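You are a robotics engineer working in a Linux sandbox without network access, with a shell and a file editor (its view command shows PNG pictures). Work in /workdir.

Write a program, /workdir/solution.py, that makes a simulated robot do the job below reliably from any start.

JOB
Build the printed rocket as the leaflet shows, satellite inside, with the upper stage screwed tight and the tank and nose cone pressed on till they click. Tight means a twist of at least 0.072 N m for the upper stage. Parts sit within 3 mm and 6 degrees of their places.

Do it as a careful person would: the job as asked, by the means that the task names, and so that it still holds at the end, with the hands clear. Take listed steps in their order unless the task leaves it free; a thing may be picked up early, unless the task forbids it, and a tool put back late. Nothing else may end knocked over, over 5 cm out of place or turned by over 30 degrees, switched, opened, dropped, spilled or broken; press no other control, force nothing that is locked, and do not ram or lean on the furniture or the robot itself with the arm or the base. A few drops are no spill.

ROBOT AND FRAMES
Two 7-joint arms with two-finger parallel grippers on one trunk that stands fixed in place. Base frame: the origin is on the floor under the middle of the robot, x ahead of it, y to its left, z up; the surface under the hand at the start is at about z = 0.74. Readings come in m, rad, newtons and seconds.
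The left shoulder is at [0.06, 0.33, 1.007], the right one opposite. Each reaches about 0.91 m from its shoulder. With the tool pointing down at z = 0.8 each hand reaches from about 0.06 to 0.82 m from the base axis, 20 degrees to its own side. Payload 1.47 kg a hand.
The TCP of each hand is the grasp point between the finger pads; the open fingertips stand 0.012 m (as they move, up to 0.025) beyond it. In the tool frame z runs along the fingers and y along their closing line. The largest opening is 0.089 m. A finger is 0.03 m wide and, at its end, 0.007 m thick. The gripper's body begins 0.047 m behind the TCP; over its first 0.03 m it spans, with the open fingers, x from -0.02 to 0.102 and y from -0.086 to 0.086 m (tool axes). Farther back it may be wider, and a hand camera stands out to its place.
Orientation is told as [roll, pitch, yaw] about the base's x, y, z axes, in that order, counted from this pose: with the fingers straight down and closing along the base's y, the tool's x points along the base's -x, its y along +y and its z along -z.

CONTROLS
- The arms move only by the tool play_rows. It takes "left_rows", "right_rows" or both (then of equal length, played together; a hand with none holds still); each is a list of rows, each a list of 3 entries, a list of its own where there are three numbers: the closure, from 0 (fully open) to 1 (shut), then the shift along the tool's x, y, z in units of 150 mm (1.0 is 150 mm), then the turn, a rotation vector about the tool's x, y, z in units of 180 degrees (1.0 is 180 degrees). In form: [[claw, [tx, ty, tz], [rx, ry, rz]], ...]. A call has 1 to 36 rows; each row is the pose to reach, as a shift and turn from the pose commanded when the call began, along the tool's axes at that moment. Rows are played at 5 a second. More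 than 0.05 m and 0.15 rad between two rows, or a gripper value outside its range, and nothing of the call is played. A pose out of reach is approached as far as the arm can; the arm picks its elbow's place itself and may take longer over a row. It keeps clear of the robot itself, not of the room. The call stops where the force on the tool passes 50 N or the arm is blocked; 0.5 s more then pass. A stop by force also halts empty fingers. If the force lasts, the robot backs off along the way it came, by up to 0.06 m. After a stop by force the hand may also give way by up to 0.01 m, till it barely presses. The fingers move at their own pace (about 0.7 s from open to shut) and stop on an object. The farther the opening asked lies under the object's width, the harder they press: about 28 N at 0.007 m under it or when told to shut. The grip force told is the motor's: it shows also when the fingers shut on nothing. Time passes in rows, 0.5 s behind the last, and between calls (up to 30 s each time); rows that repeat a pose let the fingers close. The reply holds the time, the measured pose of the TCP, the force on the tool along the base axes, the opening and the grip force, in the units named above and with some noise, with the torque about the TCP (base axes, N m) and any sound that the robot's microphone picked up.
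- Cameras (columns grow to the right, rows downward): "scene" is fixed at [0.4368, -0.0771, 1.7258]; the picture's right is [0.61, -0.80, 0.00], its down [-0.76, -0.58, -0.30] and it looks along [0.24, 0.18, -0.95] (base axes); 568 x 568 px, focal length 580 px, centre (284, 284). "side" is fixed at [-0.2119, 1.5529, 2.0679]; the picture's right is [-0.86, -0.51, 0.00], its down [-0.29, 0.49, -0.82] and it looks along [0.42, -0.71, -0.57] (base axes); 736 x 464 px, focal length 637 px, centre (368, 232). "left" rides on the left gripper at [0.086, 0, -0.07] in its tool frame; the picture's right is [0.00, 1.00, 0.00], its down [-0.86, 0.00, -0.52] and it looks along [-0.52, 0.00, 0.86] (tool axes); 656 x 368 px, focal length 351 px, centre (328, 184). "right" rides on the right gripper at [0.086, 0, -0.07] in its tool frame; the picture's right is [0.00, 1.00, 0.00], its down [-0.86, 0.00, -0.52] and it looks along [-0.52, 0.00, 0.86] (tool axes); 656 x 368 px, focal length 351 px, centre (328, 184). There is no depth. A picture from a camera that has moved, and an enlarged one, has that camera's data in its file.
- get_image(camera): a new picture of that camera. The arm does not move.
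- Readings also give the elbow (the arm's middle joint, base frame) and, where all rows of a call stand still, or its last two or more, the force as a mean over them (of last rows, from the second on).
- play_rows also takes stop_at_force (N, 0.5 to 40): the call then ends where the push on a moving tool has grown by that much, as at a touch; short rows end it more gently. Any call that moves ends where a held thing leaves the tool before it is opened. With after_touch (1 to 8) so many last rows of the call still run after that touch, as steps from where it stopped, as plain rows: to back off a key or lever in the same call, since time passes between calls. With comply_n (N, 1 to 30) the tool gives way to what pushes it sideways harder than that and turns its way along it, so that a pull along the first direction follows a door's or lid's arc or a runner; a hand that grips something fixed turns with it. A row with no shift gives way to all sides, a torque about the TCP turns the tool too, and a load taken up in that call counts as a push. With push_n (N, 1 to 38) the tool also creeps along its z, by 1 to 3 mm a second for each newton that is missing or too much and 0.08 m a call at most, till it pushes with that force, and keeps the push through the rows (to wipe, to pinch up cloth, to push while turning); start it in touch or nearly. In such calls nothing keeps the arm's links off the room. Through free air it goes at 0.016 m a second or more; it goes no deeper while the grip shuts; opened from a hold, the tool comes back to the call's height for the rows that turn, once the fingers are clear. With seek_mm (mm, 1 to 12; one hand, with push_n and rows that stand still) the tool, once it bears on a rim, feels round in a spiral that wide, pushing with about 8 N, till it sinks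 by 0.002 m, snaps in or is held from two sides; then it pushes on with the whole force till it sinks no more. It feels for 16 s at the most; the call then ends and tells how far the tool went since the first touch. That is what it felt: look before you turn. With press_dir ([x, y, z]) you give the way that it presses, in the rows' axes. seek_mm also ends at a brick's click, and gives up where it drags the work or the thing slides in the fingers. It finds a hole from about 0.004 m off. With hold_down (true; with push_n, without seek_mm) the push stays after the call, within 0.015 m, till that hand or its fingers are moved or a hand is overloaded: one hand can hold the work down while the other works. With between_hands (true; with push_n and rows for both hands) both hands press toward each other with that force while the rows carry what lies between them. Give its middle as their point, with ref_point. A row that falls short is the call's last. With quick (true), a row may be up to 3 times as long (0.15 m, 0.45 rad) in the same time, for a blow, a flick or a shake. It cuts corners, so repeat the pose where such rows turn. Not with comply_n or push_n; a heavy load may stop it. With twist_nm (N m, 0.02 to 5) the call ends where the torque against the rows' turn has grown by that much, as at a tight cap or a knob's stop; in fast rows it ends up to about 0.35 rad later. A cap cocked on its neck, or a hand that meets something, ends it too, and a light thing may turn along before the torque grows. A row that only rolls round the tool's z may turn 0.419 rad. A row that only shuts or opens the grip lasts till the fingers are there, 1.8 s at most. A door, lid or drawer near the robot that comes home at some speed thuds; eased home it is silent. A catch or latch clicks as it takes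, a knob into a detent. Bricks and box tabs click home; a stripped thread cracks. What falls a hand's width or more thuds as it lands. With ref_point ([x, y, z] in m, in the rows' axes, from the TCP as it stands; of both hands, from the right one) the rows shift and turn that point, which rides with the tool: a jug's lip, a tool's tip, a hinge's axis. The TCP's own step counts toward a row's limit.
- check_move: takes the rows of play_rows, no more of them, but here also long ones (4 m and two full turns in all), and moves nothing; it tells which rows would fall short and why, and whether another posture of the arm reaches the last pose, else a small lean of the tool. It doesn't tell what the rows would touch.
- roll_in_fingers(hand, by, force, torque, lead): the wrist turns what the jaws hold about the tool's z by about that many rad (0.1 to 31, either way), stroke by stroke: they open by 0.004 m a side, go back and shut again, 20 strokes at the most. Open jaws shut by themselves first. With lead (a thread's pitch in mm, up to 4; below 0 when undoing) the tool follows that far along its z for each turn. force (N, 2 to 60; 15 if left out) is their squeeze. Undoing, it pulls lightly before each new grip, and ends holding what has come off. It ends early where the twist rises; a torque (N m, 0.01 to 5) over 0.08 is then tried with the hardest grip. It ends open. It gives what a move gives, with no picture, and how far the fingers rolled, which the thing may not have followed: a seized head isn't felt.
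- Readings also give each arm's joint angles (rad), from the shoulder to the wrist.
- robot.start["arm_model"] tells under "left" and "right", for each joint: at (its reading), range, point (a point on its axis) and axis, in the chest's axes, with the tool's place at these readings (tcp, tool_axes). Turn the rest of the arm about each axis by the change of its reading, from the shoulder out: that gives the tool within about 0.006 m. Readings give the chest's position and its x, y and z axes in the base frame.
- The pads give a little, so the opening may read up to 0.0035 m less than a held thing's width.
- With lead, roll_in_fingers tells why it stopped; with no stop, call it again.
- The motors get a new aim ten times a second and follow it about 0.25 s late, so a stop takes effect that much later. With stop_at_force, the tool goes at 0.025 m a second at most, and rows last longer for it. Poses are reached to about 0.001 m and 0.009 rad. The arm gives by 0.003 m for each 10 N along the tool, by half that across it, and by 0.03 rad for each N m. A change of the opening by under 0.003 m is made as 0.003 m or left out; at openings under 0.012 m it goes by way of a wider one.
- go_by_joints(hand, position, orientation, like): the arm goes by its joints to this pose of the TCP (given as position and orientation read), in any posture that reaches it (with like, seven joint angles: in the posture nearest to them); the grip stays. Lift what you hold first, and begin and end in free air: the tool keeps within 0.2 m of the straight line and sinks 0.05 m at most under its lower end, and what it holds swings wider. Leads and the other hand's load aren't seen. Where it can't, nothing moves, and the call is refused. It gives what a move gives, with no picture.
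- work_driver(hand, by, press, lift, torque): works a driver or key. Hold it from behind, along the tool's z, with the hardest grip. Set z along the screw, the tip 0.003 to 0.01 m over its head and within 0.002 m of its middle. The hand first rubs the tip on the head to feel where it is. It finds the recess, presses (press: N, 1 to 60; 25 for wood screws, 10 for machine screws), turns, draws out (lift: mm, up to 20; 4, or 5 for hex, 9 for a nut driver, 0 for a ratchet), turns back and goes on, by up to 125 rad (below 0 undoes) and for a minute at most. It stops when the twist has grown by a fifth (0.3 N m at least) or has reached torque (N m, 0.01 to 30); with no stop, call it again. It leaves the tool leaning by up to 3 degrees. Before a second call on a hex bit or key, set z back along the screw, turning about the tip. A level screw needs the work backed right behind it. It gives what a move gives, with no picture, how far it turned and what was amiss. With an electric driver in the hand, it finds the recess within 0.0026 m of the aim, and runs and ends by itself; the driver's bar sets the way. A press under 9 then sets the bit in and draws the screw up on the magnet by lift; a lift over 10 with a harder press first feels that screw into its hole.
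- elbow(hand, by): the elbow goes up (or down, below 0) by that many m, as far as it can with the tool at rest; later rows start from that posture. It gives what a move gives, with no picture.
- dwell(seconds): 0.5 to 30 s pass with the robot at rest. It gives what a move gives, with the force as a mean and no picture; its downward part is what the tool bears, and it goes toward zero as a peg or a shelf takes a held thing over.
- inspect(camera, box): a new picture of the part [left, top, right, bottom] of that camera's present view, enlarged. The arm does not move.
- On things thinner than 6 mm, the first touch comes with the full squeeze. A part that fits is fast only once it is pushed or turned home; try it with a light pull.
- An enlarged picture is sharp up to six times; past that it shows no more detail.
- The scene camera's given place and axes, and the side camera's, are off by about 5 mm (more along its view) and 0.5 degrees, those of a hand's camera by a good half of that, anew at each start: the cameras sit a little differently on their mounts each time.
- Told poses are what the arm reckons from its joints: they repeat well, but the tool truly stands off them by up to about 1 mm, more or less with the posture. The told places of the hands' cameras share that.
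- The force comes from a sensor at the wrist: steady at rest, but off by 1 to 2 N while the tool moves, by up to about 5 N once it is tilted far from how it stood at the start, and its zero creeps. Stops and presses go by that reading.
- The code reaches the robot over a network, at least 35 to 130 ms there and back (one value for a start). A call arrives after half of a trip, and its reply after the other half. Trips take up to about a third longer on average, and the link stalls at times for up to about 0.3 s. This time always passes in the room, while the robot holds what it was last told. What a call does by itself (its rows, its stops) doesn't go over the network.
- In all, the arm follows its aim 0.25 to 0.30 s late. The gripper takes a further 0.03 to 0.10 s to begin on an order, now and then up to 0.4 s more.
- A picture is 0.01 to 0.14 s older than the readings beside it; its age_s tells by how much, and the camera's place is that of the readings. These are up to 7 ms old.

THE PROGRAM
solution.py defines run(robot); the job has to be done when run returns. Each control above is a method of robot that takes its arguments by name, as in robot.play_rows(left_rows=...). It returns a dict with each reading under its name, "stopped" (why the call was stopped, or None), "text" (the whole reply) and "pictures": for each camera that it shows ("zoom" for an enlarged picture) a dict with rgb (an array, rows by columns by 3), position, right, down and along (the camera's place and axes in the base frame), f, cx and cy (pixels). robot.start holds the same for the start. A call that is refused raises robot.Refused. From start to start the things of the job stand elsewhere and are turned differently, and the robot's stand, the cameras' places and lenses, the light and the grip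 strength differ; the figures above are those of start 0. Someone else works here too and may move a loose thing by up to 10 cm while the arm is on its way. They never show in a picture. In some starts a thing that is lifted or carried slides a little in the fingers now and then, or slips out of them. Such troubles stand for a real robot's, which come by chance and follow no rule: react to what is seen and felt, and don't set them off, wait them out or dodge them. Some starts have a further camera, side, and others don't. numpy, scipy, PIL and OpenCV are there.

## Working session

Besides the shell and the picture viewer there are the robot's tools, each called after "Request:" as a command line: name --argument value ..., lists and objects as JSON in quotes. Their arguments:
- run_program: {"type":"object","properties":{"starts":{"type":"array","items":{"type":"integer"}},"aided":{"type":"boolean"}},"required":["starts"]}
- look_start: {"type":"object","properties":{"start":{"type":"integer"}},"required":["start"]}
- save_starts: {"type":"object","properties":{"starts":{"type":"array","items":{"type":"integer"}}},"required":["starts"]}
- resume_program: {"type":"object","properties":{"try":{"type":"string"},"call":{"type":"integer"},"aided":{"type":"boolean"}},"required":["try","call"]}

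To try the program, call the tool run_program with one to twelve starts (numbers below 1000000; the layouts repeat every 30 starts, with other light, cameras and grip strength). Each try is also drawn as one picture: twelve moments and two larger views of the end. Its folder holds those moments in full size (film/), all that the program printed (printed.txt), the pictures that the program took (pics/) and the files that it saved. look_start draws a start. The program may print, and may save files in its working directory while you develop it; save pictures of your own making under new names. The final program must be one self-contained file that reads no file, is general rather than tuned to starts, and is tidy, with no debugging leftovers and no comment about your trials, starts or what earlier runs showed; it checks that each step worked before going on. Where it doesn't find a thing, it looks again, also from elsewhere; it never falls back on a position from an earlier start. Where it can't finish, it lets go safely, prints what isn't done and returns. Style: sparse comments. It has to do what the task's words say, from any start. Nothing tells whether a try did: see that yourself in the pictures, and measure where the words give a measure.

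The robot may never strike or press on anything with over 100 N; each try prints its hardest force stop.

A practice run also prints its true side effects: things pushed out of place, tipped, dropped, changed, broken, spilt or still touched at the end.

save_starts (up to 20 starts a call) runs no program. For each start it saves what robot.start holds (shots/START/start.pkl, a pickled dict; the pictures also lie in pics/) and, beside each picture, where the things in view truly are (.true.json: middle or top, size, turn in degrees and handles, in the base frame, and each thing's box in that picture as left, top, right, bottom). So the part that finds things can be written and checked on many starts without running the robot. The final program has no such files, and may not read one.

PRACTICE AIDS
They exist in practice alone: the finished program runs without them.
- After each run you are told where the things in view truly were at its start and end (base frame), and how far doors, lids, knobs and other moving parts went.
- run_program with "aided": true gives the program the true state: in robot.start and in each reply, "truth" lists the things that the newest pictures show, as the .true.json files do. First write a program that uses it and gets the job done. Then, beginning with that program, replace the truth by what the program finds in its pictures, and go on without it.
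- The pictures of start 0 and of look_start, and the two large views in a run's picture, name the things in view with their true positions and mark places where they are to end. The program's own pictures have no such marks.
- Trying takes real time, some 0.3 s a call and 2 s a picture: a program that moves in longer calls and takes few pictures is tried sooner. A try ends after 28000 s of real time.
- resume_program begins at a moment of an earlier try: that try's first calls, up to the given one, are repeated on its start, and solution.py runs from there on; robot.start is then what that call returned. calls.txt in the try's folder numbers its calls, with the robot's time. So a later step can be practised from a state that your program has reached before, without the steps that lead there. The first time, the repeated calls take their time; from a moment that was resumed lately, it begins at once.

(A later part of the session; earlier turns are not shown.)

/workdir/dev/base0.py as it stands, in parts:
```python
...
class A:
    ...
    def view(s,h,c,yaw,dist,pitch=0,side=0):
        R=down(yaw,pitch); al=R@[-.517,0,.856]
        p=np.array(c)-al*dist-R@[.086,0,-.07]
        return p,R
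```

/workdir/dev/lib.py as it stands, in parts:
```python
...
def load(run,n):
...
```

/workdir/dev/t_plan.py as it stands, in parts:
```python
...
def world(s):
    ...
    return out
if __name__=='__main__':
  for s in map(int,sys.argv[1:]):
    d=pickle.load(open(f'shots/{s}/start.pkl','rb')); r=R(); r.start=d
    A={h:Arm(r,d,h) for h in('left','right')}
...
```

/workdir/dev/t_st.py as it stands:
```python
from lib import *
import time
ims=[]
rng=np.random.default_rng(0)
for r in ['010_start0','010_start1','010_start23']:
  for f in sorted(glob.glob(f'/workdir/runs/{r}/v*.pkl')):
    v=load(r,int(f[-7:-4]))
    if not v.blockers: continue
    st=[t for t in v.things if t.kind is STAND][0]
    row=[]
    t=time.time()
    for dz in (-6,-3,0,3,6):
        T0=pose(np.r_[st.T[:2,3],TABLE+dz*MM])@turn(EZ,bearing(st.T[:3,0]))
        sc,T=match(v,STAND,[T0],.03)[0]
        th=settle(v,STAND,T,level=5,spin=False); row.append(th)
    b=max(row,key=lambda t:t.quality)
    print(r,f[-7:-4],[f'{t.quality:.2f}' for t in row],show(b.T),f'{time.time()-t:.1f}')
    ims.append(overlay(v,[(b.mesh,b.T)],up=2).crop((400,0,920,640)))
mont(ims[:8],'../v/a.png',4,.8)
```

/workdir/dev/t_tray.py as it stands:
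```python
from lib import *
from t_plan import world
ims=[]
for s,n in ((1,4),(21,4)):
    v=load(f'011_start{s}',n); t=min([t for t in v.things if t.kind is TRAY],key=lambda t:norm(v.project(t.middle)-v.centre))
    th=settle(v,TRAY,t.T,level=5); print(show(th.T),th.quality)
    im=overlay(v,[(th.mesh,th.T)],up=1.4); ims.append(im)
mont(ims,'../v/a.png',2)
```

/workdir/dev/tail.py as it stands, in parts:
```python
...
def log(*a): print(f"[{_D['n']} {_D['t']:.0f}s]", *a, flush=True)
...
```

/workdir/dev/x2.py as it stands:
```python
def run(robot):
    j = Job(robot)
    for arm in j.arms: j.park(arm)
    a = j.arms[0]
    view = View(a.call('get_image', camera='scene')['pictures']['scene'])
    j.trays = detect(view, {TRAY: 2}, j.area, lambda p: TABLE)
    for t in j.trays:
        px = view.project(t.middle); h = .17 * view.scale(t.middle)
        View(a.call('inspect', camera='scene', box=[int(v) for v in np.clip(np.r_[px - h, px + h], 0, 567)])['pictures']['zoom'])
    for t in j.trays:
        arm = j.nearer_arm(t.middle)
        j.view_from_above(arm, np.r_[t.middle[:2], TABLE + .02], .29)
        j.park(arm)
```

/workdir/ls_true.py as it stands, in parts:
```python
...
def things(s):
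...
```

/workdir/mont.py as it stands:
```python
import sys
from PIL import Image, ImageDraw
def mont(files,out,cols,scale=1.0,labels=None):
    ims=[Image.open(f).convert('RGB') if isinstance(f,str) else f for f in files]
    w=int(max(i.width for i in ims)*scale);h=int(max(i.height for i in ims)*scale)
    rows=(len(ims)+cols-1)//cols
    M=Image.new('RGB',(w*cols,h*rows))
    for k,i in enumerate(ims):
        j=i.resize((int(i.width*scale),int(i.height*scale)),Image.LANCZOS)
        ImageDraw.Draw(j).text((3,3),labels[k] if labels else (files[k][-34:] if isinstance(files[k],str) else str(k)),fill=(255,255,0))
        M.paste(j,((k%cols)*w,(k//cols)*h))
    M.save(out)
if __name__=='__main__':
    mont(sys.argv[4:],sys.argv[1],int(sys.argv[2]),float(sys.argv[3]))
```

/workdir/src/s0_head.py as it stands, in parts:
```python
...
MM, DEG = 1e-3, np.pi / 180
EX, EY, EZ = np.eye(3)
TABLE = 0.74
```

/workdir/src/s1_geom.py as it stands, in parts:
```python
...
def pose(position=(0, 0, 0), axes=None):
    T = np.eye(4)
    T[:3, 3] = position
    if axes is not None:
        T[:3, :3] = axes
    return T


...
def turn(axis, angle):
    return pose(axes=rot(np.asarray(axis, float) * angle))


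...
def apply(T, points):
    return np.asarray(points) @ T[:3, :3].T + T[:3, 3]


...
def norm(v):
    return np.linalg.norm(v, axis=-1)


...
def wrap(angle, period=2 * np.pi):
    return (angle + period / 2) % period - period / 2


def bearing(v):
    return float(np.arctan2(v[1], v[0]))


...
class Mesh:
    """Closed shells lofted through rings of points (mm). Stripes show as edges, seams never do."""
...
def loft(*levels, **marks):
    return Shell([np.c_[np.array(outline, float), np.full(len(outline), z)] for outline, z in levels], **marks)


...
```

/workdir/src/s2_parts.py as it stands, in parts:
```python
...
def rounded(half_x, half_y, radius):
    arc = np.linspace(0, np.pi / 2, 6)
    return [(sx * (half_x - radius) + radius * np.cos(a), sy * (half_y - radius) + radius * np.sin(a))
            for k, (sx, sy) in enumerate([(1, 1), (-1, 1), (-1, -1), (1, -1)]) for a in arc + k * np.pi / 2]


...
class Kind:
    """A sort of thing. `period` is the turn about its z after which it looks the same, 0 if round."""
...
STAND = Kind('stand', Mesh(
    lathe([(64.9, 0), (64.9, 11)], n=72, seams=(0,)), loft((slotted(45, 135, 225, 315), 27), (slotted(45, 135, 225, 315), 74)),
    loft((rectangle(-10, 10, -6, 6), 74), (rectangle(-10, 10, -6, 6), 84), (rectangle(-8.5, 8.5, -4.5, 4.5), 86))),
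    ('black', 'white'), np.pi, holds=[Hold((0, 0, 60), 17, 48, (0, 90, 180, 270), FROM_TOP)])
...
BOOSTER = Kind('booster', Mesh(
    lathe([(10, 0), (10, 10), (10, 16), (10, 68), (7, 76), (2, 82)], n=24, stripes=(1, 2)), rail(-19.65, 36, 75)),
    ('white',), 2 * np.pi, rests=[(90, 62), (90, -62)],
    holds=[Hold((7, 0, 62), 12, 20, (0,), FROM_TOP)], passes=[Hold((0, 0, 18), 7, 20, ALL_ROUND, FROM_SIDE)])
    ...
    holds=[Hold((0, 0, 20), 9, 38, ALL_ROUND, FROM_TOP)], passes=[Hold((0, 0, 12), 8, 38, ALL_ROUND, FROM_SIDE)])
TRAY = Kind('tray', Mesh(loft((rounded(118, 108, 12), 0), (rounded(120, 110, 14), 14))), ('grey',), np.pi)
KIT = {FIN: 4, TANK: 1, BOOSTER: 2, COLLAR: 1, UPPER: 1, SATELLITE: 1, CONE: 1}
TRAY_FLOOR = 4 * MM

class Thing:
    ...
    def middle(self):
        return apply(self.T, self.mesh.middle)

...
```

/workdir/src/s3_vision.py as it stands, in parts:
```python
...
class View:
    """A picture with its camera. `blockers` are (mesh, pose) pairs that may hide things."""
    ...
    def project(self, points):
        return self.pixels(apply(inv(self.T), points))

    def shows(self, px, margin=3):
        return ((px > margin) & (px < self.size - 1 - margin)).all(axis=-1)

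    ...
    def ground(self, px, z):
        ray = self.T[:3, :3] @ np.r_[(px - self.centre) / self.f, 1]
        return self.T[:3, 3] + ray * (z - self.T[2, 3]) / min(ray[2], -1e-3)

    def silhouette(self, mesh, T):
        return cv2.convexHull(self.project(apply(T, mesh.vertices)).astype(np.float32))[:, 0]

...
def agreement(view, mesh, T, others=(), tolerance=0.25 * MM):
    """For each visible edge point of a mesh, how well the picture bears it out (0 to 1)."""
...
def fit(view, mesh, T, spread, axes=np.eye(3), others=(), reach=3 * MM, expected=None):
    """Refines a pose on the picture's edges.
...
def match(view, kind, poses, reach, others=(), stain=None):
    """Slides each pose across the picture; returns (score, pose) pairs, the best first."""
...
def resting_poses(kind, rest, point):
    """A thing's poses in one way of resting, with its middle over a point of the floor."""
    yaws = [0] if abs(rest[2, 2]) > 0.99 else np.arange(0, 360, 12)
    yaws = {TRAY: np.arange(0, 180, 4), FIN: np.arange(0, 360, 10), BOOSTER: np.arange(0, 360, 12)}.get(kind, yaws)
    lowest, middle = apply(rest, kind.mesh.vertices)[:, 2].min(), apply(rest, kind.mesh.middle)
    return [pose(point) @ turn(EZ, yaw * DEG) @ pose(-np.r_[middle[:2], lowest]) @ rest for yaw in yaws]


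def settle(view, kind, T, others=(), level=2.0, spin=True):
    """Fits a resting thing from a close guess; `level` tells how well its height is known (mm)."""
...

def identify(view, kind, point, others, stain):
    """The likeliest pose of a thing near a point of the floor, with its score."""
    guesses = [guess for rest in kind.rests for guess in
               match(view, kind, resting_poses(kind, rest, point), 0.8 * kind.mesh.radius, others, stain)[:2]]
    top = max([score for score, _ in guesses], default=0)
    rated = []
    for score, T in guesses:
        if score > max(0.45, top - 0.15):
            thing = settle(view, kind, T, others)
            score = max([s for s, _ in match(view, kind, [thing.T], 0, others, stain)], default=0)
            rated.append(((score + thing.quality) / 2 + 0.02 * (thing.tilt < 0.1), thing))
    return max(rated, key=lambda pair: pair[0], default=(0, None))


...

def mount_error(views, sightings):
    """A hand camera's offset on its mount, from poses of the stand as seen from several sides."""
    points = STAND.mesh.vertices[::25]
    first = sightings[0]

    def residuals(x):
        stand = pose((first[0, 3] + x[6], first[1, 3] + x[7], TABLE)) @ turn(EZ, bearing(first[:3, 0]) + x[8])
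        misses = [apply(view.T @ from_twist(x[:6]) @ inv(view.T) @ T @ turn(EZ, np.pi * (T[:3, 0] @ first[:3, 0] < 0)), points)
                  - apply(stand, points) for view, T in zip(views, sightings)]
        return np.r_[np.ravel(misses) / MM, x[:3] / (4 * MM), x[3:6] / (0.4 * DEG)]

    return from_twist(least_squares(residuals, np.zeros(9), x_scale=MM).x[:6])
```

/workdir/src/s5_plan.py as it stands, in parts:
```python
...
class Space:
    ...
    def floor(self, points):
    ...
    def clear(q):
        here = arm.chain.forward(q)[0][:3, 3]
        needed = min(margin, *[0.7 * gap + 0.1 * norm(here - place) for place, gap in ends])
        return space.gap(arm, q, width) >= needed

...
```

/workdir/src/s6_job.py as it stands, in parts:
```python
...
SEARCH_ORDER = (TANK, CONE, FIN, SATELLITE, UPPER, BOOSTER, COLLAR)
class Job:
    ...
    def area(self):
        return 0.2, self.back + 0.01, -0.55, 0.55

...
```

View /workdir/v/a.png

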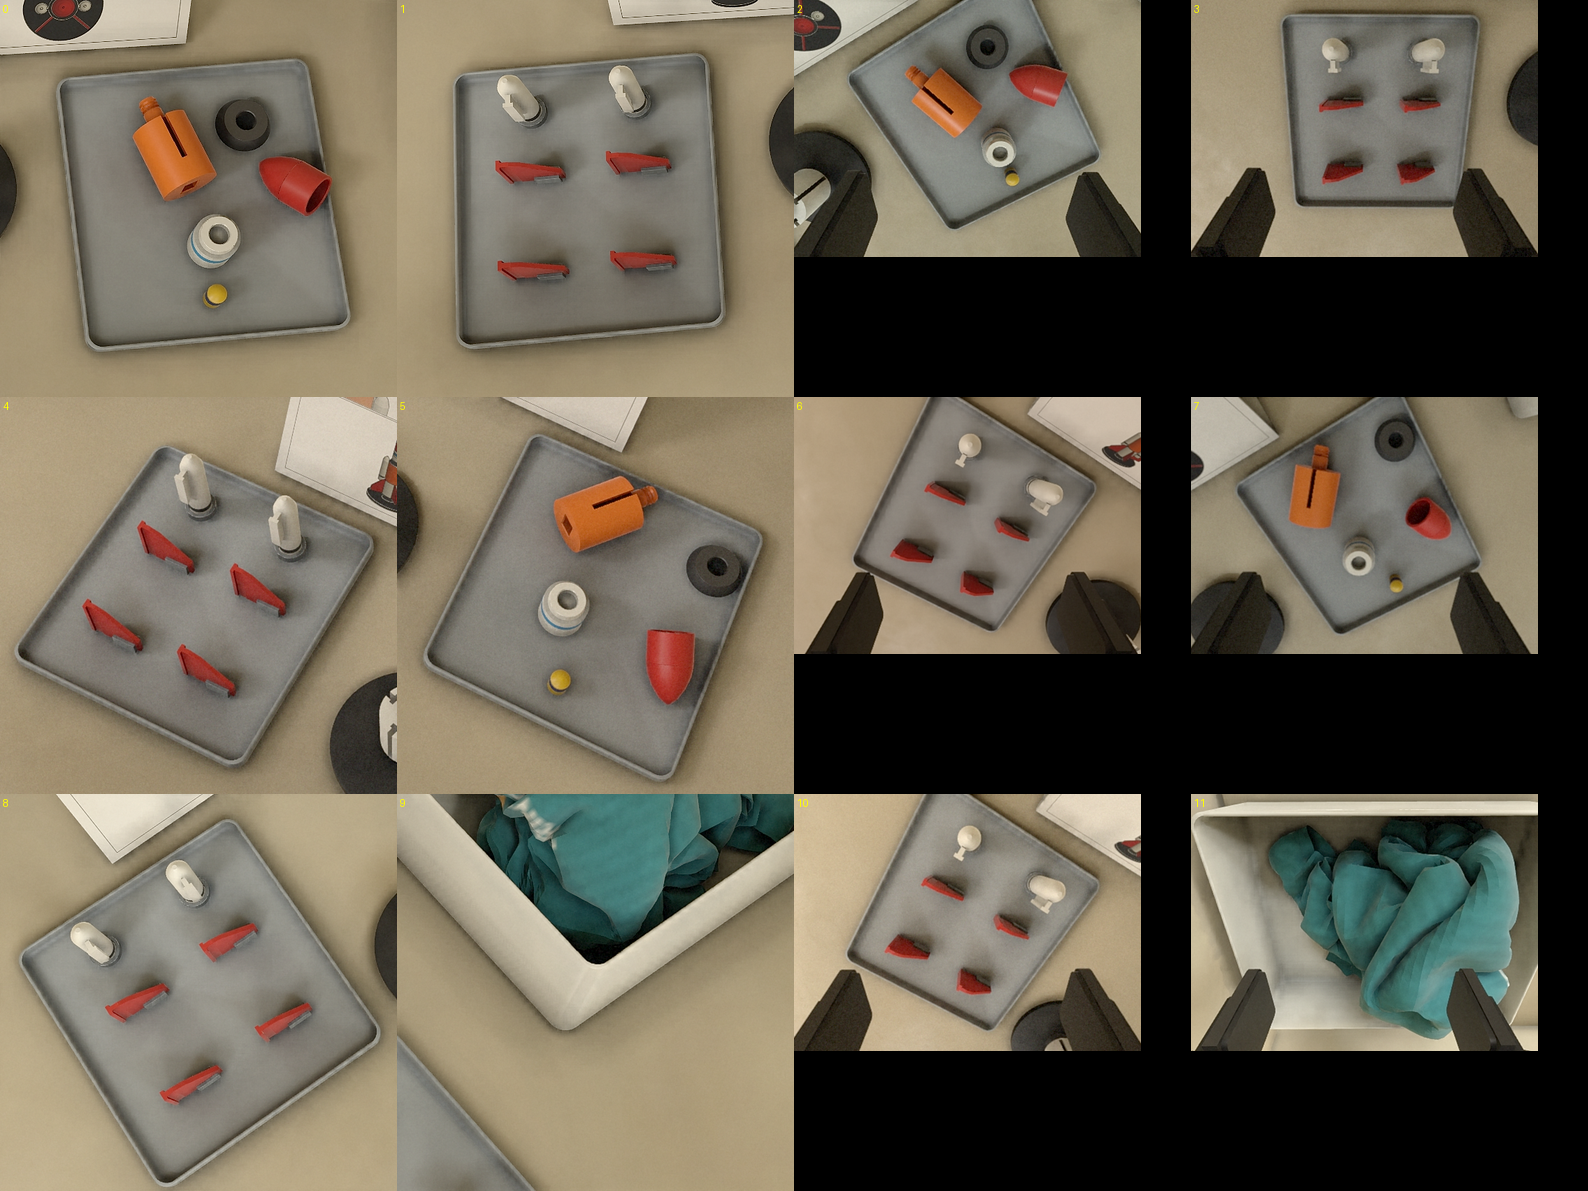

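```bash
cd /workdir/dev && sed -i "s#'../v/a.png'#'/workdir/v/a.png'#" t_tray.py t_st.py && cd .. && python3 - <<'E'
from ls_true import things
for s in (0,1,21):
  for t in things(s):
    if 'tray' in t['name']: print(t)
E
cd dev; python3 - <<'E'
from lib import *
from t_plan import world
# tray edge profile from hand views, using truth pose
for s,n in ((1,10),(0,7),(12,7),(17,7),(17,10),(12,10)):
    v=load(f'011_start{s}',n); W=world(s); t=min([t for t in W if t.kind is TRAY],key=lambda t:norm(v.project(t.middle)-v.centre))
    best=[]
    for hx in np.arange(114,122,1.):
      for hy in (hx-10,):
        for h in (14,):
            m=Mesh(loft((rounded(hx,hy,10),0),(rounded(hx,hy,10),h),seams=(0,)))
            T=fit(v,m,pose(np.r_[t.middle[:2],TABLE])@turn(EZ,bearing(t.T[:3,0])),(10,10,.1,.2,.2,5),reach=5*MM)
            best.append((round(agreement(v,m,T).mean(),2),hx))
    print(s,n,[(float(a),float(b)) for a,b in best])
E
```

```text
{'name': 'rocket section tray', 'centre': [0.679, -0.166, 0.747], 'size': [0.22, 0.24, 0.014], 'yaw': -86.0, 'tilt': 0, 'foot_top_z': [0.74, 0.754], 'box': [318, 287, 498, 474]}
{'name': 'fin tray', 'centre': [0.675, 0.275, 0.748], 'size': [0.22, 0.24, 0.016], 'yaw': -90.0, 'tilt': 0, 'foot_top_z': [0.74, 0.756], 'box': [118, 153, 291, 316]}
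{'name': 'fin tray', 'centre': [0.625, 0.125, 0.748], 'size': [0.22, 0.24, 0.016], 'yaw': -90.0, 'tilt': 0, 'foot_top_z': [0.74, 0.756], 'box': [33, 178, 197, 346]}
{'name': 'rocket section tray', 'centre': [0.625, -0.315, 0.747], 'size': [0.22, 0.24, 0.014], 'yaw': -90.0, 'tilt': 0, 'foot_top_z': [0.74, 0.754], 'box': [337, 152, 508, 326]}
{'name': 'fin tray', 'centre': [0.678, 0.179, 0.748], 'size': [0.22, 0.24, 0.016], 'yaw': -90.0, 'tilt': 0, 'foot_top_z': [0.74, 0.756], 'box': [94, 194, 269, 351]}
1 10 [(0.46, 114.0), (0.77, 115.0), (0.77, 116.0), (0.71, 117.0), (0.51, 118.0), (0.53, 119.0), (0.59, 120.0), (0.6, 121.0)]
0 7 [(0.73, 114.0), (0.55, 115.0), (0.66, 116.0), (0.95, 117.0), (0.72, 118.0), (0.61, 119.0), (0.51, 120.0), (0.62, 121.0)]
12 7 [(0.3, 114.0), (0.7, 115.0), (0.61, 116.0), (0.96, 117.0), (0.7, 118.0), (0.73, 119.0), (0.48, 120.0), (0.48, 121.0)]
17 7 [(0.49, 114.0), (0.79, 115.0), (0.9, 116.0), (0.95, 117.0), (0.6, 118.0), (0.6, 119.0), (0.58, 120.0), (0.5, 121.0)]
17 10 [(0.52, 114.0), (0.69, 115.0), (0.85, 116.0), (0.8, 117.0), (0.92, 118.0), (0.5, 119.0), (0.47, 120.0), (0.54, 121.0)]
12 10 [(0.69, 114.0), (0.63, 115.0), (0.92, 116.0), (0.5, 117.0), (0.55, 118.0), (0.47, 119.0), (0.5, 120.0), (0.54, 121.0)]
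```

```bash
cd /workdir && python3 - <<'E'
p='src/s2_parts.py'; s=open(p).read()
s=s.replace("""TRAY = Kind('tray', Mesh(loft((rounded(118, 108, 12), 0), (rounded(120, 110, 14), 14))), ('grey',), np.pi)""",
"""TRAY = Kind('tray', Mesh(
    loft(*[(rounded(120 - inset, 110 - inset, 11 - inset), z) for inset, z in ((0, 0), (0, 14), (3, 14), (3, 4))], seams=(0, 3))),
    ('grey',), np.pi)""")
open(p,'w').write(s)
p='src/s3_vision.py'; s=open(p).read()
a=s.index('def identify'); b=s.index('def mount_error')
s=s[:a]+'''def contrast(view, thing, stain):
    """How much more of its colour there is inside a thing's outline than around it."""
    hull = view.silhouette(thing.mesh, thing.T)
    inside = cv2.fillConvexPoly(np.zeros(stain.shape, np.uint8), np.round(hull).astype(np.int32), 1)
    around = cv2.dilate(inside, np.ones((9, 9))) - cv2.dilate(inside, np.ones((3, 3)))
    return cv2.mean(stain, inside)[0] - cv2.mean(stain, around)[0]


def identify(view, kind, point, others, stain):
    """The likeliest pose of a thing near a point of the floor, with its score."""
    guesses = [guess for rest in kind.rests for guess in
               match(view, kind, resting_poses(kind, rest, point), 0.8 * kind.mesh.radius, others, stain)[:2]]
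    top = max([score for score, _ in guesses], default=0)
    things = [settle(view, kind, T, others) for score, T in guesses if score > max(0.45, 0.8 * top)]
    return max([(t.quality + 0.3 * min(0.7, contrast(view, t, stain)) + 0.02 * (t.tilt < 0.1), t) for t in things],
               key=lambda pair: pair[0], default=(0, None))


def detect(view, counts, area, floor, known=()):
    """Finds up to so many things of each kind within an area (x0, x1, y0, y1) of the table."""
    rays = np.dstack([*np.meshgrid(*[(np.arange(n) - c) / view.f for n, c in zip(view.size, view.centre)]),
                      np.ones(view.size[::-1])]) @ view.T[:3, :3].T
    x, y, _ = (view.T[:3, 3] + rays * (TABLE + 0.03 - view.T[2, 3]) / np.minimum(rays[..., 2:], -1e-3)).transpose(2, 0, 1)
    free = ((x > area[0]) & (x < area[1]) & (y > area[2]) & (y < area[3])).astype(np.float32)
    others, found = [(thing.mesh, thing.T) for thing in known], []

    def blank(image, mesh, T):
        cv2.fillConvexPoly(image, np.round(view.silhouette(mesh, T)).astype(np.int32), 0)

    for mesh, T in others:
        blank(free, mesh, T)
    scale = view.scale(view.ground(view.centre, TABLE))
    for kind, count in counts.items():
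        stain, radius, rated = view.stain(kind), kind.mesh.radius * scale, []
        left = (cv2.blur(stain * free, (int(0.5 * radius) + 1,) * 2) - cv2.blur(stain, (int(3 * radius),) * 2)) * free
        for _ in range(count + 4 if count else 0):
            _, strength, _, px = cv2.minMaxLoc(left)
            if strength < 0.15 or sum(score > 0.9 for score, _ in rated) == count:
                break
            cv2.circle(left, px, int(0.7 * radius), 0, -1)
            point = view.ground(np.array(px), TABLE + kind.mesh.middle[2])
            score, thing = identify(view, kind, np.r_[point[:2], floor(point)], others, stain)
            if score > 0.7 and all(norm(thing.middle - t.middle) > 0.6 * kind.mesh.radius for _, t in rated):
                blank(left, thing.mesh, thing.T)
                rated.append((score, thing))
        for _, thing in sorted(rated, key=lambda pair: -pair[0])[:count]:
            found.append(thing)
            if kind is not TRAY:
                others.append((thing.mesh, thing.T))
                blank(free, thing.mesh, thing.T)
    return found


'''+s[b:]
open(p,'w').write(s)
E
cat > dev/t_det.py <<'E'
from lib import *
from t_plan import world
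import time,lib
_id=identify; LOG=[]
def ident(view,kind,*a):
    r=_id(view,kind,*a); LOG.append((kind,r[0],r[1],r[1] and contrast(view,r[1],a[-1]))); return r
lib.identify=ident
def report(v,W,counts,area,floor,known=()):
    LOG.clear(); t=time.time(); F=detect(v,counts,area,floor,known); t=time.time()-t
    row=[]
    for k,sc,th,c in LOG:
        if th is None: row.append(f'{k.name[:3]}-'); continue
        w=min([w for w in W if w.kind is k],key=lambda w:norm(w.middle-th.middle),default=None)
        ok=w is not None and norm((w.middle-th.middle)[:2])<.03
        dt=abs(w.tilt-th.tilt)/DEG if ok else 0
        dy=abs(wrap(bearing(w.T[:3,0])-bearing(th.T[:3,0]),k.period))/DEG if ok and k.period and w.tilt<.3 else 0
        row.append(f"{k.name[:3]}{'*' if ok else ''}{sc:.2f}/{c:.1f}{'' if th in F else '(no)'}"+(f'[tilt{dt:.0f}]' if dt>8 else '')+(f'[yaw{dy:.0f}]' if dy>5 else ''))
    print(f'  {t:.1f}s',*row); return F
if __name__=='__main__':
  mode=sys.argv[1]
  for s in map(int,sys.argv[2:]):
    W=world(s); print('start',s)
    if mode=='scene':
        d=pickle.load(open(f'shots/{s}/start.pkl','rb')); v=View(d['pictures']['scene'])
        report(v,W,{TRAY:2,STAND:1},(.2,.9,-.55,.55),lambda p:TABLE)
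    else:
        for n in ((4,5) if mode=='zoom' else (7,10)):
            v=load(f'011_start{s}',n); c=v.ground(v.centre,TABLE)
            report(v,W,{k:KIT[k] for k in SEARCH_ORDER},(c[0]-.14,c[0]+.14,c[1]-.13,c[1]+.13),lambda p:TABLE+.004)
E
cd dev; python3 t_det.py zoom 0 1 3 12 17 21 23 26 > /tmp/z.txt & python3 t_det.py scene $(seq 0 29) | paste - - ; wait; cat /tmp/z.txt
```

```text
start 0	  1.8s tra*0.74/0.7 tra*0.73/0.8 tra0.41/0.2(no) tra- tra- tra*0.72/0.6(no) sta*1.01/0.7
start 1	  2.0s tra*0.75/0.6 tra*0.61/0.6(no) tra*0.61/0.7(no) tra*0.58/0.7(no) tra*0.61/0.6(no) tra*0.75/0.6(no) sta*1.04/0.7
start 2	  2.2s tra*0.72/0.6 tra*0.71/0.7 tra*0.72/0.6(no) tra*0.72/0.6(no) tra*0.75/0.7(no) tra*0.72/0.8(no) sta- sta- sta*1.04/0.6
start 3	  2.0s tra*0.81/0.7 tra0.87/0.8 tra0.69/0.4(no) tra0.87/0.8(no) tra0.87/0.8(no) tra0.88/0.8(no) sta*0.94/0.8
start 4	  2.0s tra*0.70/0.5(no) tra*0.77/0.8 tra*0.70/0.5(no) tra*0.70/0.5(no) tra*0.78/0.8(no) tra*0.70/0.5(no) sta*0.98/0.6
start 5	  1.8s tra*0.76/0.7 tra0.73/0.4 tra0.57/0.4(no) tra0.48/0.4(no) tra0.53/0.4(no) tra*0.80/0.7(no) sta- sta*1.03/0.7
start 6	  2.0s tra0.93/0.7 tra0.85/0.8 tra0.50/0.1(no) tra0.79/0.8(no) tra0.82/0.8(no) tra0.92/0.7(no) sta- sta*0.98/0.5
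start 7	  1.9s tra0.73/0.7 tra0.40/0.1(no) tra0.78/0.8 tra0.40/0.1(no) tra0.71/0.7(no) tra0.77/0.7(no) sta- sta- sta- sta*1.03/0.8
start 8	  2.0s tra1.00/0.8 tra*0.79/0.7 tra*0.78/0.7(no) tra0.99/0.8(no) tra1.00/0.8(no) tra0.56/0.6(no) sta- sta*0.97/0.8
start 9	  2.0s tra*0.71/0.7 tra0.85/0.8 tra0.56/0.3(no) tra0.85/0.8(no) tra0.88/0.8(no) tra0.87/0.8(no) sta- sta- sta*0.99/0.7
start 10	  2.1s tra*0.68/0.6(no) tra*0.72/0.8 tra0.63/0.3(no) tra*0.68/0.6(no) tra*0.67/0.6(no) tra*0.70/0.6 sta- sta*1.04/0.7
start 11	  2.6s tra*0.70/0.5(no) tra*0.63/0.5(no) tra*0.64/0.5(no) tra*0.64/0.5(no) tra*0.39/0.3(no)[yaw89] tra*0.64/0.5(no) sta- sta- sta- sta- sta-
start 12	  2.7s tra*0.75/0.6 tra*0.78/0.7 tra*0.77/0.7(no) tra*0.78/0.7(no) tra*0.78/0.7(no) tra*0.78/0.7(no) sta- sta*1.03/0.7
start 13	  2.4s tra*0.58/0.5(no) tra*0.68/0.7(no) tra*0.70/0.7 tra*0.64/0.5(no) tra*0.64/0.5(no) tra*0.64/0.5(no) sta*1.03/0.7
start 14	  2.1s tra*0.79/0.7 tra*0.66/0.7(no) tra*0.65/0.7(no) tra*0.61/0.7(no) tra*0.65/0.7(no) tra*0.65/0.7(no) sta- sta*1.02/0.7
start 15	  2.1s tra*0.58/0.6(no) tra*0.59/0.6(no) tra*0.51/0.3(no) tra*0.59/0.3(no) tra*0.57/0.6(no) tra*0.59/0.3(no) sta- sta- sta*0.96/0.6
start 16	  1.9s tra0.82/0.6 tra*0.78/0.7 tra- tra- tra- tra*0.77/0.7(no) sta- sta*0.96/0.6
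start 17	  2.1s tra*0.69/0.7(no) tra*0.79/0.6 tra*0.69/0.7(no) tra*0.69/0.7(no) tra*0.69/0.7(no) tra0.69/0.4(no) sta- sta*0.94/0.8
start 18	  2.0s tra*0.79/0.6 tra*0.78/0.8 tra*0.80/0.6(no) tra*0.72/0.8(no) tra*0.78/0.8(no) tra*0.79/0.6(no) sta- sta- sta- sta- sta*0.92/0.6
start 19	  1.9s tra*0.73/0.7 tra*0.73/0.7 tra*0.73/0.7(no) tra*0.73/0.7(no) tra*0.73/0.7(no) tra*0.73/0.7(no) sta- sta- sta*1.02/0.8
start 20	  1.9s tra0.83/0.6 tra*0.65/0.7(no) tra*0.64/0.7(no) tra*0.62/0.7(no) tra*0.65/0.7(no) tra0.75/0.6(no) sta*0.97/0.6
start 21	  1.7s tra0.77/0.5 tra*0.81/0.7 tra0.61/0.6(no) tra0.60/0.6(no) tra0.71/0.5(no) tra*0.65/0.7(no) sta- sta*0.93/0.6
start 22	  1.8s tra*0.79/0.7 tra*0.59/0.2(no) tra*0.80/0.7(no) tra*0.70/0.2 tra*0.80/0.7(no) tra*0.80/0.7(no) sta*0.99/0.5
start 23	  2.0s tra0.79/0.7 tra0.74/0.7 tra0.43/0.2(no) tra- tra0.64/0.7(no) tra0.78/0.7(no) sta- sta- sta*1.05/0.8
start 24	  2.5s tra0.74/0.6 tra0.61/0.2(no) tra*0.70/0.7(no) tra*0.70/0.7(no) tra*0.70/0.7(no) tra*0.53/0.5(no) sta- sta*0.97/0.7
start 25	  2.1s tra*0.75/0.6 tra*0.78/0.8 tra*0.80/0.8(no) tra*0.73/0.8(no) tra*0.76/0.8(no) tra*0.77/0.8(no) sta- sta*1.01/0.8
start 26	  2.5s tra*0.63/0.7(no) tra0.63/0.3(no) tra*0.63/0.7(no) tra*0.78/0.6 tra*0.68/0.7(no) tra*0.65/0.7(no) sta- sta*1.03/0.8
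start 27	  2.2s tra*0.71/0.6 tra- tra0.34/0.1(no) tra*0.65/0.4(no) tra*0.65/0.4(no) tra*0.64/0.4(no) sta- sta*0.98/0.6
start 28	  1.8s tra0.81/0.7 tra0.77/0.8 tra0.79/0.8(no) tra0.76/0.7(no) tra0.82/0.8(no) tra0.82/0.7(no) sta- sta- sta- sta- sta*0.93/0.8
start 29	  1.8s tra*0.75/0.6 tra*0.79/0.8 tra*0.80/0.8(no) tra*0.75/0.6(no) tra*0.75/0.6(no) tra*0.70/0.6(no) sta- sta*1.02/0.6
start 0
  8.2s nos0.37/0.1(no) nos0.37/0.1(no) fin*0.89/0.8 fin*0.86/0.8 fin*0.89/0.8(no) fin*0.86/0.8(no) upp0.48/0.3(no) upp- upp0.50/0.3(no) upp- upp- boo0.55/0.6(no) boo- boo0.29/0.4(no) boo- boo- boo- col- col- col- col- col-
  2.1s upp- upp- upp- upp- boo- boo- boo- col- col-
start 1
  4.0s upp- upp- upp- upp- upp- boo- boo- boo- boo- boo- col- col- col- col- col-
  1.5s upp- upp- upp- boo- boo- col- col- col- col- col-
start 3
  2.9s upp0.54/0.6(no) upp0.52/0.6(no) upp- upp- upp- boo0.54/0.7(no) boo- boo- boo- col- col- col- col0.30/0.3(no) col-
  2.6s upp0.85/0.6 upp0.85/0.6(no) upp- upp- upp- boo0.29/0.0(no) boo0.25/0.0(no) boo0.86/0.8 col- col- col- col0.31/0.3(no) col-
start 12
  4.3s nos- nos0.37/-0.0(no) fin*0.96/0.8 fin*0.88/0.8 upp0.80/0.8 upp- upp- upp- upp- boo- boo- col- col- col- col- col-
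  1.2s upp- upp- boo- boo- col- col- col- col- col-
start 17
  1.2s upp- upp- upp- boo- col- col- col- col- col-
  4.2s upp0.45/0.3(no) upp0.45/0.3(no) upp0.44/0.3(no) upp0.45/0.5(no) upp0.43/0.3(no) boo0.45/0.4(no) boo0.45/0.4(no) boo0.45/0.4(no) boo- col- col- col- col- col-
start 21
  10.9s tan- nos0.47/0.2(no) nos0.51/0.2(no) nos0.59/0.1(no) nos0.76/0.2 nos0.58/0.1(no) fin*0.86/0.8 fin*0.88/0.8 fin*0.88/0.8(no) fin*0.86/0.8(no) upp0.60/0.5(no) upp0.58/0.5(no) upp- upp- upp- boo0.66/0.6(no) boo0.40/0.3(no) boo0.66/0.6(no) boo0.69/0.2(no) boo- boo- col- col- col- col- col-
  1.3s upp- boo- boo- boo- col- col- col- col- col-
start 23
  1.2s upp- upp- boo- boo- col- col- col- col-
  9.4s nos0.51/0.2(no) nos0.37/0.2(no) nos0.40/0.1(no) nos0.38/0.1(no) fin*0.95/0.8 fin*0.91/0.8 fin*0.95/0.8(no) fin*0.91/0.8(no) upp0.55/0.4(no) upp0.32/0.3(no) upp0.38/0.2(no) upp0.37/0.2(no) upp0.44/0.6(no) boo0.11/-0.1(no) boo- boo*0.87/0.4 boo- boo- boo- col- col- col- col- col-
start 26
  0.5s upp- col- col- col- col- col-
  0.1s
```

```bash
cd /workdir && python3 - <<'E'
p='src/s2_parts.py'; s=open(p).read()
a=s.index("TRAY = Kind"); b=s.index("KIT = ")
s=s[:a]+"TRAY = Kind('tray', Mesh(loft((rounded(117.5, 107.5, 9), 0), (rounded(117.5, 107.5, 9), 14), seams=(0,))), ('grey',), np.pi)\n"+s[b:]
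open(p,'w').write(s)
p='src/s3_vision.py'; s=open(p).read()
s=s.replace("view.ground(view.centre, TABLE)","view.ground(view.size / 2, TABLE)")
open(p,'w').write(s)
E
cd dev; sed -i 's/v.ground(v.centre,TABLE)/v.ground(v.size\/2,TABLE)/; s/row.append(f.{k.name\[:3\]}-.); continue/row.append("-"); continue/' t_det.py;  python3 t_det.py zoom 0 1 3 12 17 21 23 > /tmp/z.txt & python3 t_det.py scene 1 5 10 11 13 15 17 21 22 24 26 27| paste - - ; wait; cat /tmp/z.txt
```

```text
start 1	  2.0s tra*0.97/0.6 tra*0.70/0.6 tra*0.70/0.6(no) tra*0.97/0.6(no) tra*0.97/0.6(no) tra*0.75/0.6(no) sta*1.04/0.7
start 5	  0.8s tra*1.15/0.7 tra1.03/0.4 - sta*1.03/0.7
start 10	  0.8s tra*0.99/0.6 tra*1.16/0.8 - sta*1.04/0.7
start 11	  1.4s tra*0.97/0.4 tra*0.81/0.5 tra*0.85/0.5(no) tra*0.97/0.4(no) tra*0.97/0.4(no) tra*0.53/0.5(no)[yaw6] - - - - -
start 13	  1.6s tra*0.87/0.5 tra*1.06/0.8 tra*1.06/0.8(no) tra*1.06/0.8(no) tra*1.06/0.8(no) tra*1.06/0.8(no) sta*1.03/0.7
start 15	  1.6s tra*0.87/0.6 tra*0.72/0.3 tra*0.68/0.6(no) tra*0.70/0.3(no) tra*0.72/0.3(no) tra*0.87/0.6(no) - - sta*0.96/0.6
start 17	  0.8s tra*0.92/0.6 tra*0.99/0.6 - sta*0.94/0.8
start 21	  0.8s tra1.01/0.5 tra*1.07/0.8 - sta*0.93/0.6
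start 22	  1.6s tra*1.08/0.7 tra*0.83/0.2 tra*1.02/0.7(no) tra*0.94/0.6(no) tra0.34/-0.1(no) tra*1.08/0.7(no) sta*0.99/0.5
start 24	  0.8s tra0.94/0.6 tra0.97/0.2 - sta*0.97/0.7
start 26	  0.7s tra*0.93/0.7 tra1.08/0.3 - sta*1.03/0.8
start 27	  1.1s tra*1.03/0.6 - tra0.66/0.1(no) tra*0.91/0.4 - sta*0.98/0.6
start 0
  13.2s nos0.36/0.2(no) nos0.37/0.2(no) nos0.37/-0.1(no) nos0.38/-0.1(no) nos0.38/0.1(no) fin*0.89/0.8 fin*0.82/0.8 fin*0.85/0.8 fin*0.86/0.8 fin*0.89/0.8(no) fin*0.82/0.8(no) fin*0.86/0.8(no) fin*0.86/0.8(no) upp0.37/0.2(no) - - - - boo*0.83/0.2 boo*0.83/0.3 - boo*0.83/0.3(no) - - - - - - -
  7.3s tan*1.05/0.8 nos*0.87/1.0 nos*0.87/1.0(no) nos*0.87/1.0(no) nos*0.87/1.0(no) nos*0.87/1.0(no) sat*1.03/0.6 upp*0.85/0.7 - - - - - - - - - - - col*0.94/0.7
start 1
  4.7s tan*1.12/0.8 nos*0.97/0.9[tilt17] sat*1.01/0.7 upp*0.93/0.7 - - - - - - - col*0.95/0.5[tilt179]
  10.9s nos0.39/0.2(no) nos0.39/0.2(no) nos0.37/0.2(no) nos0.59/0.1(no) nos0.39/0.2(no) fin*0.93/0.8 fin*0.95/0.8 fin*0.93/0.8 fin*0.96/0.8 upp0.37/0.3(no) - - - - boo*0.88/0.3 boo*0.92/0.5 boo*0.88/0.3(no) boo*0.93/0.5(no) - - - - - - -
start 3
  8.7s nos0.43/0.2(no) nos0.46/0.2(no) nos0.43/0.2(no) nos0.39/0.2(no) nos0.43/0.2(no) fin*1.01/0.8 fin*0.92/0.8 fin*0.95/0.7 fin*1.05/0.8 upp0.45/0.3(no) upp0.39/0.4(no) upp0.42/0.4(no) upp0.39/0.4(no) upp0.29/0.2(no) boo*0.97/0.7 boo*0.96/0.8 - - - - -
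  3.5s tan*1.03/0.9 nos*1.03/1.0 sat*0.95/0.6 upp*0.95/0.7 - - - boo0.58/0.3(no) col*1.05/0.9
start 12
  12.2s nos0.55/0.2(no) nos0.53/0.2(no) nos0.38/-0.1(no) nos0.39/-0.1(no) - fin*0.90/0.8 fin*0.96/0.8 fin*0.89/0.8 fin*0.91/0.8 fin*0.96/0.8(no) fin*0.90/0.8(no) fin*0.91/0.8(no) fin*0.89/0.8(no) - - - - - boo*0.78/0.1 boo*0.87/0.4 - - - - - - - - -
  8.1s tan*1.07/0.8 nos*0.89/0.9 nos*0.90/0.9(no) nos*0.90/0.9(no) nos*0.90/0.9(no) nos*0.89/0.9(no) sat*1.04/0.8 upp*0.87/0.7 - - - - - - - boo0.25/0.1(no) boo0.30/-0.0(no) - - - col*0.96/0.7
start 17
  8.9s nos0.43/0.2(no) nos0.44/0.2(no) nos0.43/0.2(no) nos0.41/-0.0(no) nos0.32/0.2(no) fin*0.99/0.8 fin*0.94/0.8 fin*1.00/0.8 fin*0.98/0.8 upp0.44/0.3(no) upp0.44/0.3(no) upp0.39/0.4(no) upp0.34/0.2(no) upp0.39/0.4(no) boo*0.98/0.8 boo*0.95/0.7 - - - - -
  5.0s tan*0.96/0.8 nos*1.15/1.0 sat*1.01/0.7 upp*0.94/0.7 boo0.34/-0.0(no) boo0.39/-0.0(no) - - - - col*1.03/0.7
start 21
  13.1s nos0.47/0.2(no) nos0.50/0.2(no) nos0.51/0.2(no) nos0.56/0.2(no) nos0.48/0.2(no) fin*0.86/0.8 fin*0.85/0.8 fin*0.88/0.8 fin*0.87/0.8 fin*0.87/0.8(no) fin*0.88/0.8(no) fin*0.86/0.8(no) fin*0.85/0.8(no) - - - - - boo*0.75/0.3 boo*0.63/0.3(no)[yaw24] - - - - - - - - -
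  8.3s tan*1.11/0.9 nos*1.11/1.0 sat*0.99/0.6 upp*0.90/0.7 - upp0.64/0.5(no) - upp0.65/0.5(no) boo0.60/0.5(no) - boo0.63/0.4(no) boo0.40/0.2(no) boo0.63/0.4(no) - - col*1.04/0.8[tilt180]
start 23
  8.7s tan*1.10/0.9 nos*0.81/1.0 nos*0.81/1.0(no) nos*0.80/1.0(no) nos*0.81/0.9(no)[tilt24] nos*0.81/1.0(no) sat*1.01/0.6 upp*0.90/0.6 boo0.28/0.0(no) boo0.28/0.1(no) - boo0.23/0.1(no) - - - col*1.08/0.9[tilt179]
  13.4s nos0.51/0.2(no) nos0.52/0.2(no) nos0.37/0.2(no) nos0.37/0.2(no) nos0.52/0.2(no) fin*0.95/0.8 fin*0.94/0.8 fin*0.91/0.8 fin*0.89/0.8 fin*0.95/0.8(no) fin*0.91/0.8(no) fin*0.94/0.8(no) fin*0.89/0.8(no) upp0.41/0.1(no) upp0.38/0.2(no) upp0.42/0.2(no) upp0.39/0.2(no) - boo*0.85/0.3 boo*0.87/0.3 - boo*0.65/0.3(no)[yaw42] - - - - - - -
```

```bash
cd /workdir/dev && python3 - <<'E'
from lib import *
from t_plan import world
for s in (0,1,3,12,17,21,23,26):
  for n in (4,5,7,10):
    v=load(f'011_start{s}',n); W=world(s); c=v.ground(v.size/2,TABLE)
    if c[1]<0: continue
    F=detect(v,{BOOSTER:1},(c[0]-.14,c[0]+.14,c[1]-.13,c[1]+.13),lambda p:TABLE+.004)
    if not F: print(s,n,'none'); continue
    L=np.log(cv2.GaussianBlur(v.rgb,(0,0),1)); r,g,b=L.transpose(2,0,1)
    def at(P):
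        px=np.round(v.project(P)).astype(int); px=px[v.shows(px)]; x=np.median(L[px[:,1],px[:,0]],0); return f'b{x[2]-np.median(b):+.2f} rb{x[0]-x[2]:+.2f} rg{x[0]-x[1]:+.2f}'
    bo=F[0]; g_=np.random.rand(200,3)
    print(s,n,'boost',at(apply(bo.T,g_*(0,0,.05)+(0,0,.03))),'| tray',at(g_*(.16,.16,0)+c-(.08,.08,0)),'| table',at(g_*(.1,.02,0)+c+(-.05,.13,0)),f'p65 {np.percentile(r-b,65):.2f} medb {np.exp(np.median(b)):.0f}')
E
```

```text
0 4 boost b+0.31 rb+0.18 rg+0.05 | tray b+0.03 rb+0.05 rg+0.01 | table b+0.08 rb+0.36 rg+0.10 p65 0.36 medb 71
0 7 boost b+0.47 rb+0.19 rg+0.06 | tray b-0.05 rb+0.09 rg+0.04 | table b+0.14 rb+0.36 rg+0.12 p65 0.36 medb 73
1 5 boost b+0.39 rb+0.22 rg+0.06 | tray b-0.07 rb+0.20 rg+0.09 | table b+0.14 rb+0.45 rg+0.13 p65 0.46 medb 69
1 10 boost b+0.48 rb+0.22 rg+0.06 | tray b+0.03 rb+0.11 rg+0.03 | table b+0.20 rb+0.38 rg+0.11 p65 0.42 medb 70
3 4 boost b+0.51 rb+0.12 rg+0.01 | tray b+0.03 rb+0.05 rg+0.02 | table b+0.08 rb+0.31 rg+0.07 p65 0.31 medb 102
3 7 boost b+0.39 rb+0.15 rg+0.03 | tray b-0.07 rb+0.03 rg-0.01 | table b+0.00 rb+0.29 rg+0.07 p65 0.27 medb 113
12 4 boost b+0.45 rb+0.33 rg+0.12 | tray b-0.05 rb+0.30 rg+0.14 | table b+0.15 rb+0.56 rg+0.21 p65 0.57 medb 59
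12 7 boost b+0.47 rb+0.35 rg+0.13 | tray b+0.05 rb+0.23 rg+0.10 | table b+0.13 rb+0.52 rg+0.19 p65 0.55 medb 63
17 4 boost b+0.59 rb+0.24 rg+0.09 | tray b-0.01 rb+0.19 rg+0.12 | table b+0.10 rb+0.46 rg+0.16 p65 0.46 medb 78
17 7 boost b+0.45 rb+0.24 rg+0.08 | tray b-0.07 rb+0.15 rg+0.06 | table b+0.06 rb+0.42 rg+0.13 p65 0.42 medb 73
21 4 boost b+0.35 rb+0.24 rg+0.08 | tray b+0.01 rb+0.17 rg+0.08 | table b+0.12 rb+0.44 rg+0.14 p65 0.44 medb 74
21 7 boost b+0.44 rb+0.28 rg+0.12 | tray b-0.10 rb+0.20 rg+0.10 | table b+0.05 rb+0.48 rg+0.18 p65 0.47 medb 74
23 5 boost b+0.26 rb+0.26 rg+0.09 | tray b+0.00 rb+0.20 rg+0.09 | table b+0.03 rb+0.48 rg+0.17 p65 0.47 medb 94
23 10 boost b+0.40 rb+0.32 rg+0.13 | tray b-0.01 rb+0.21 rg+0.09 | table b+0.02 rb+0.48 rg+0.17 p65 0.47 medb 84
26 4 boost b+0.52 rb+0.20 rg+0.06 | tray b-0.04 rb+0.16 rg+0.07 | table b+0.08 rb+0.42 rg+0.12 p65 0.42 medb 84
26 7 boost b+0.44 rb+0.28 rg+0.10 | tray b-0.10 rb+0.20 rg+0.07 | table b+0.10 rb+0.45 rg+0.15 p65 0.44 medb 88
```

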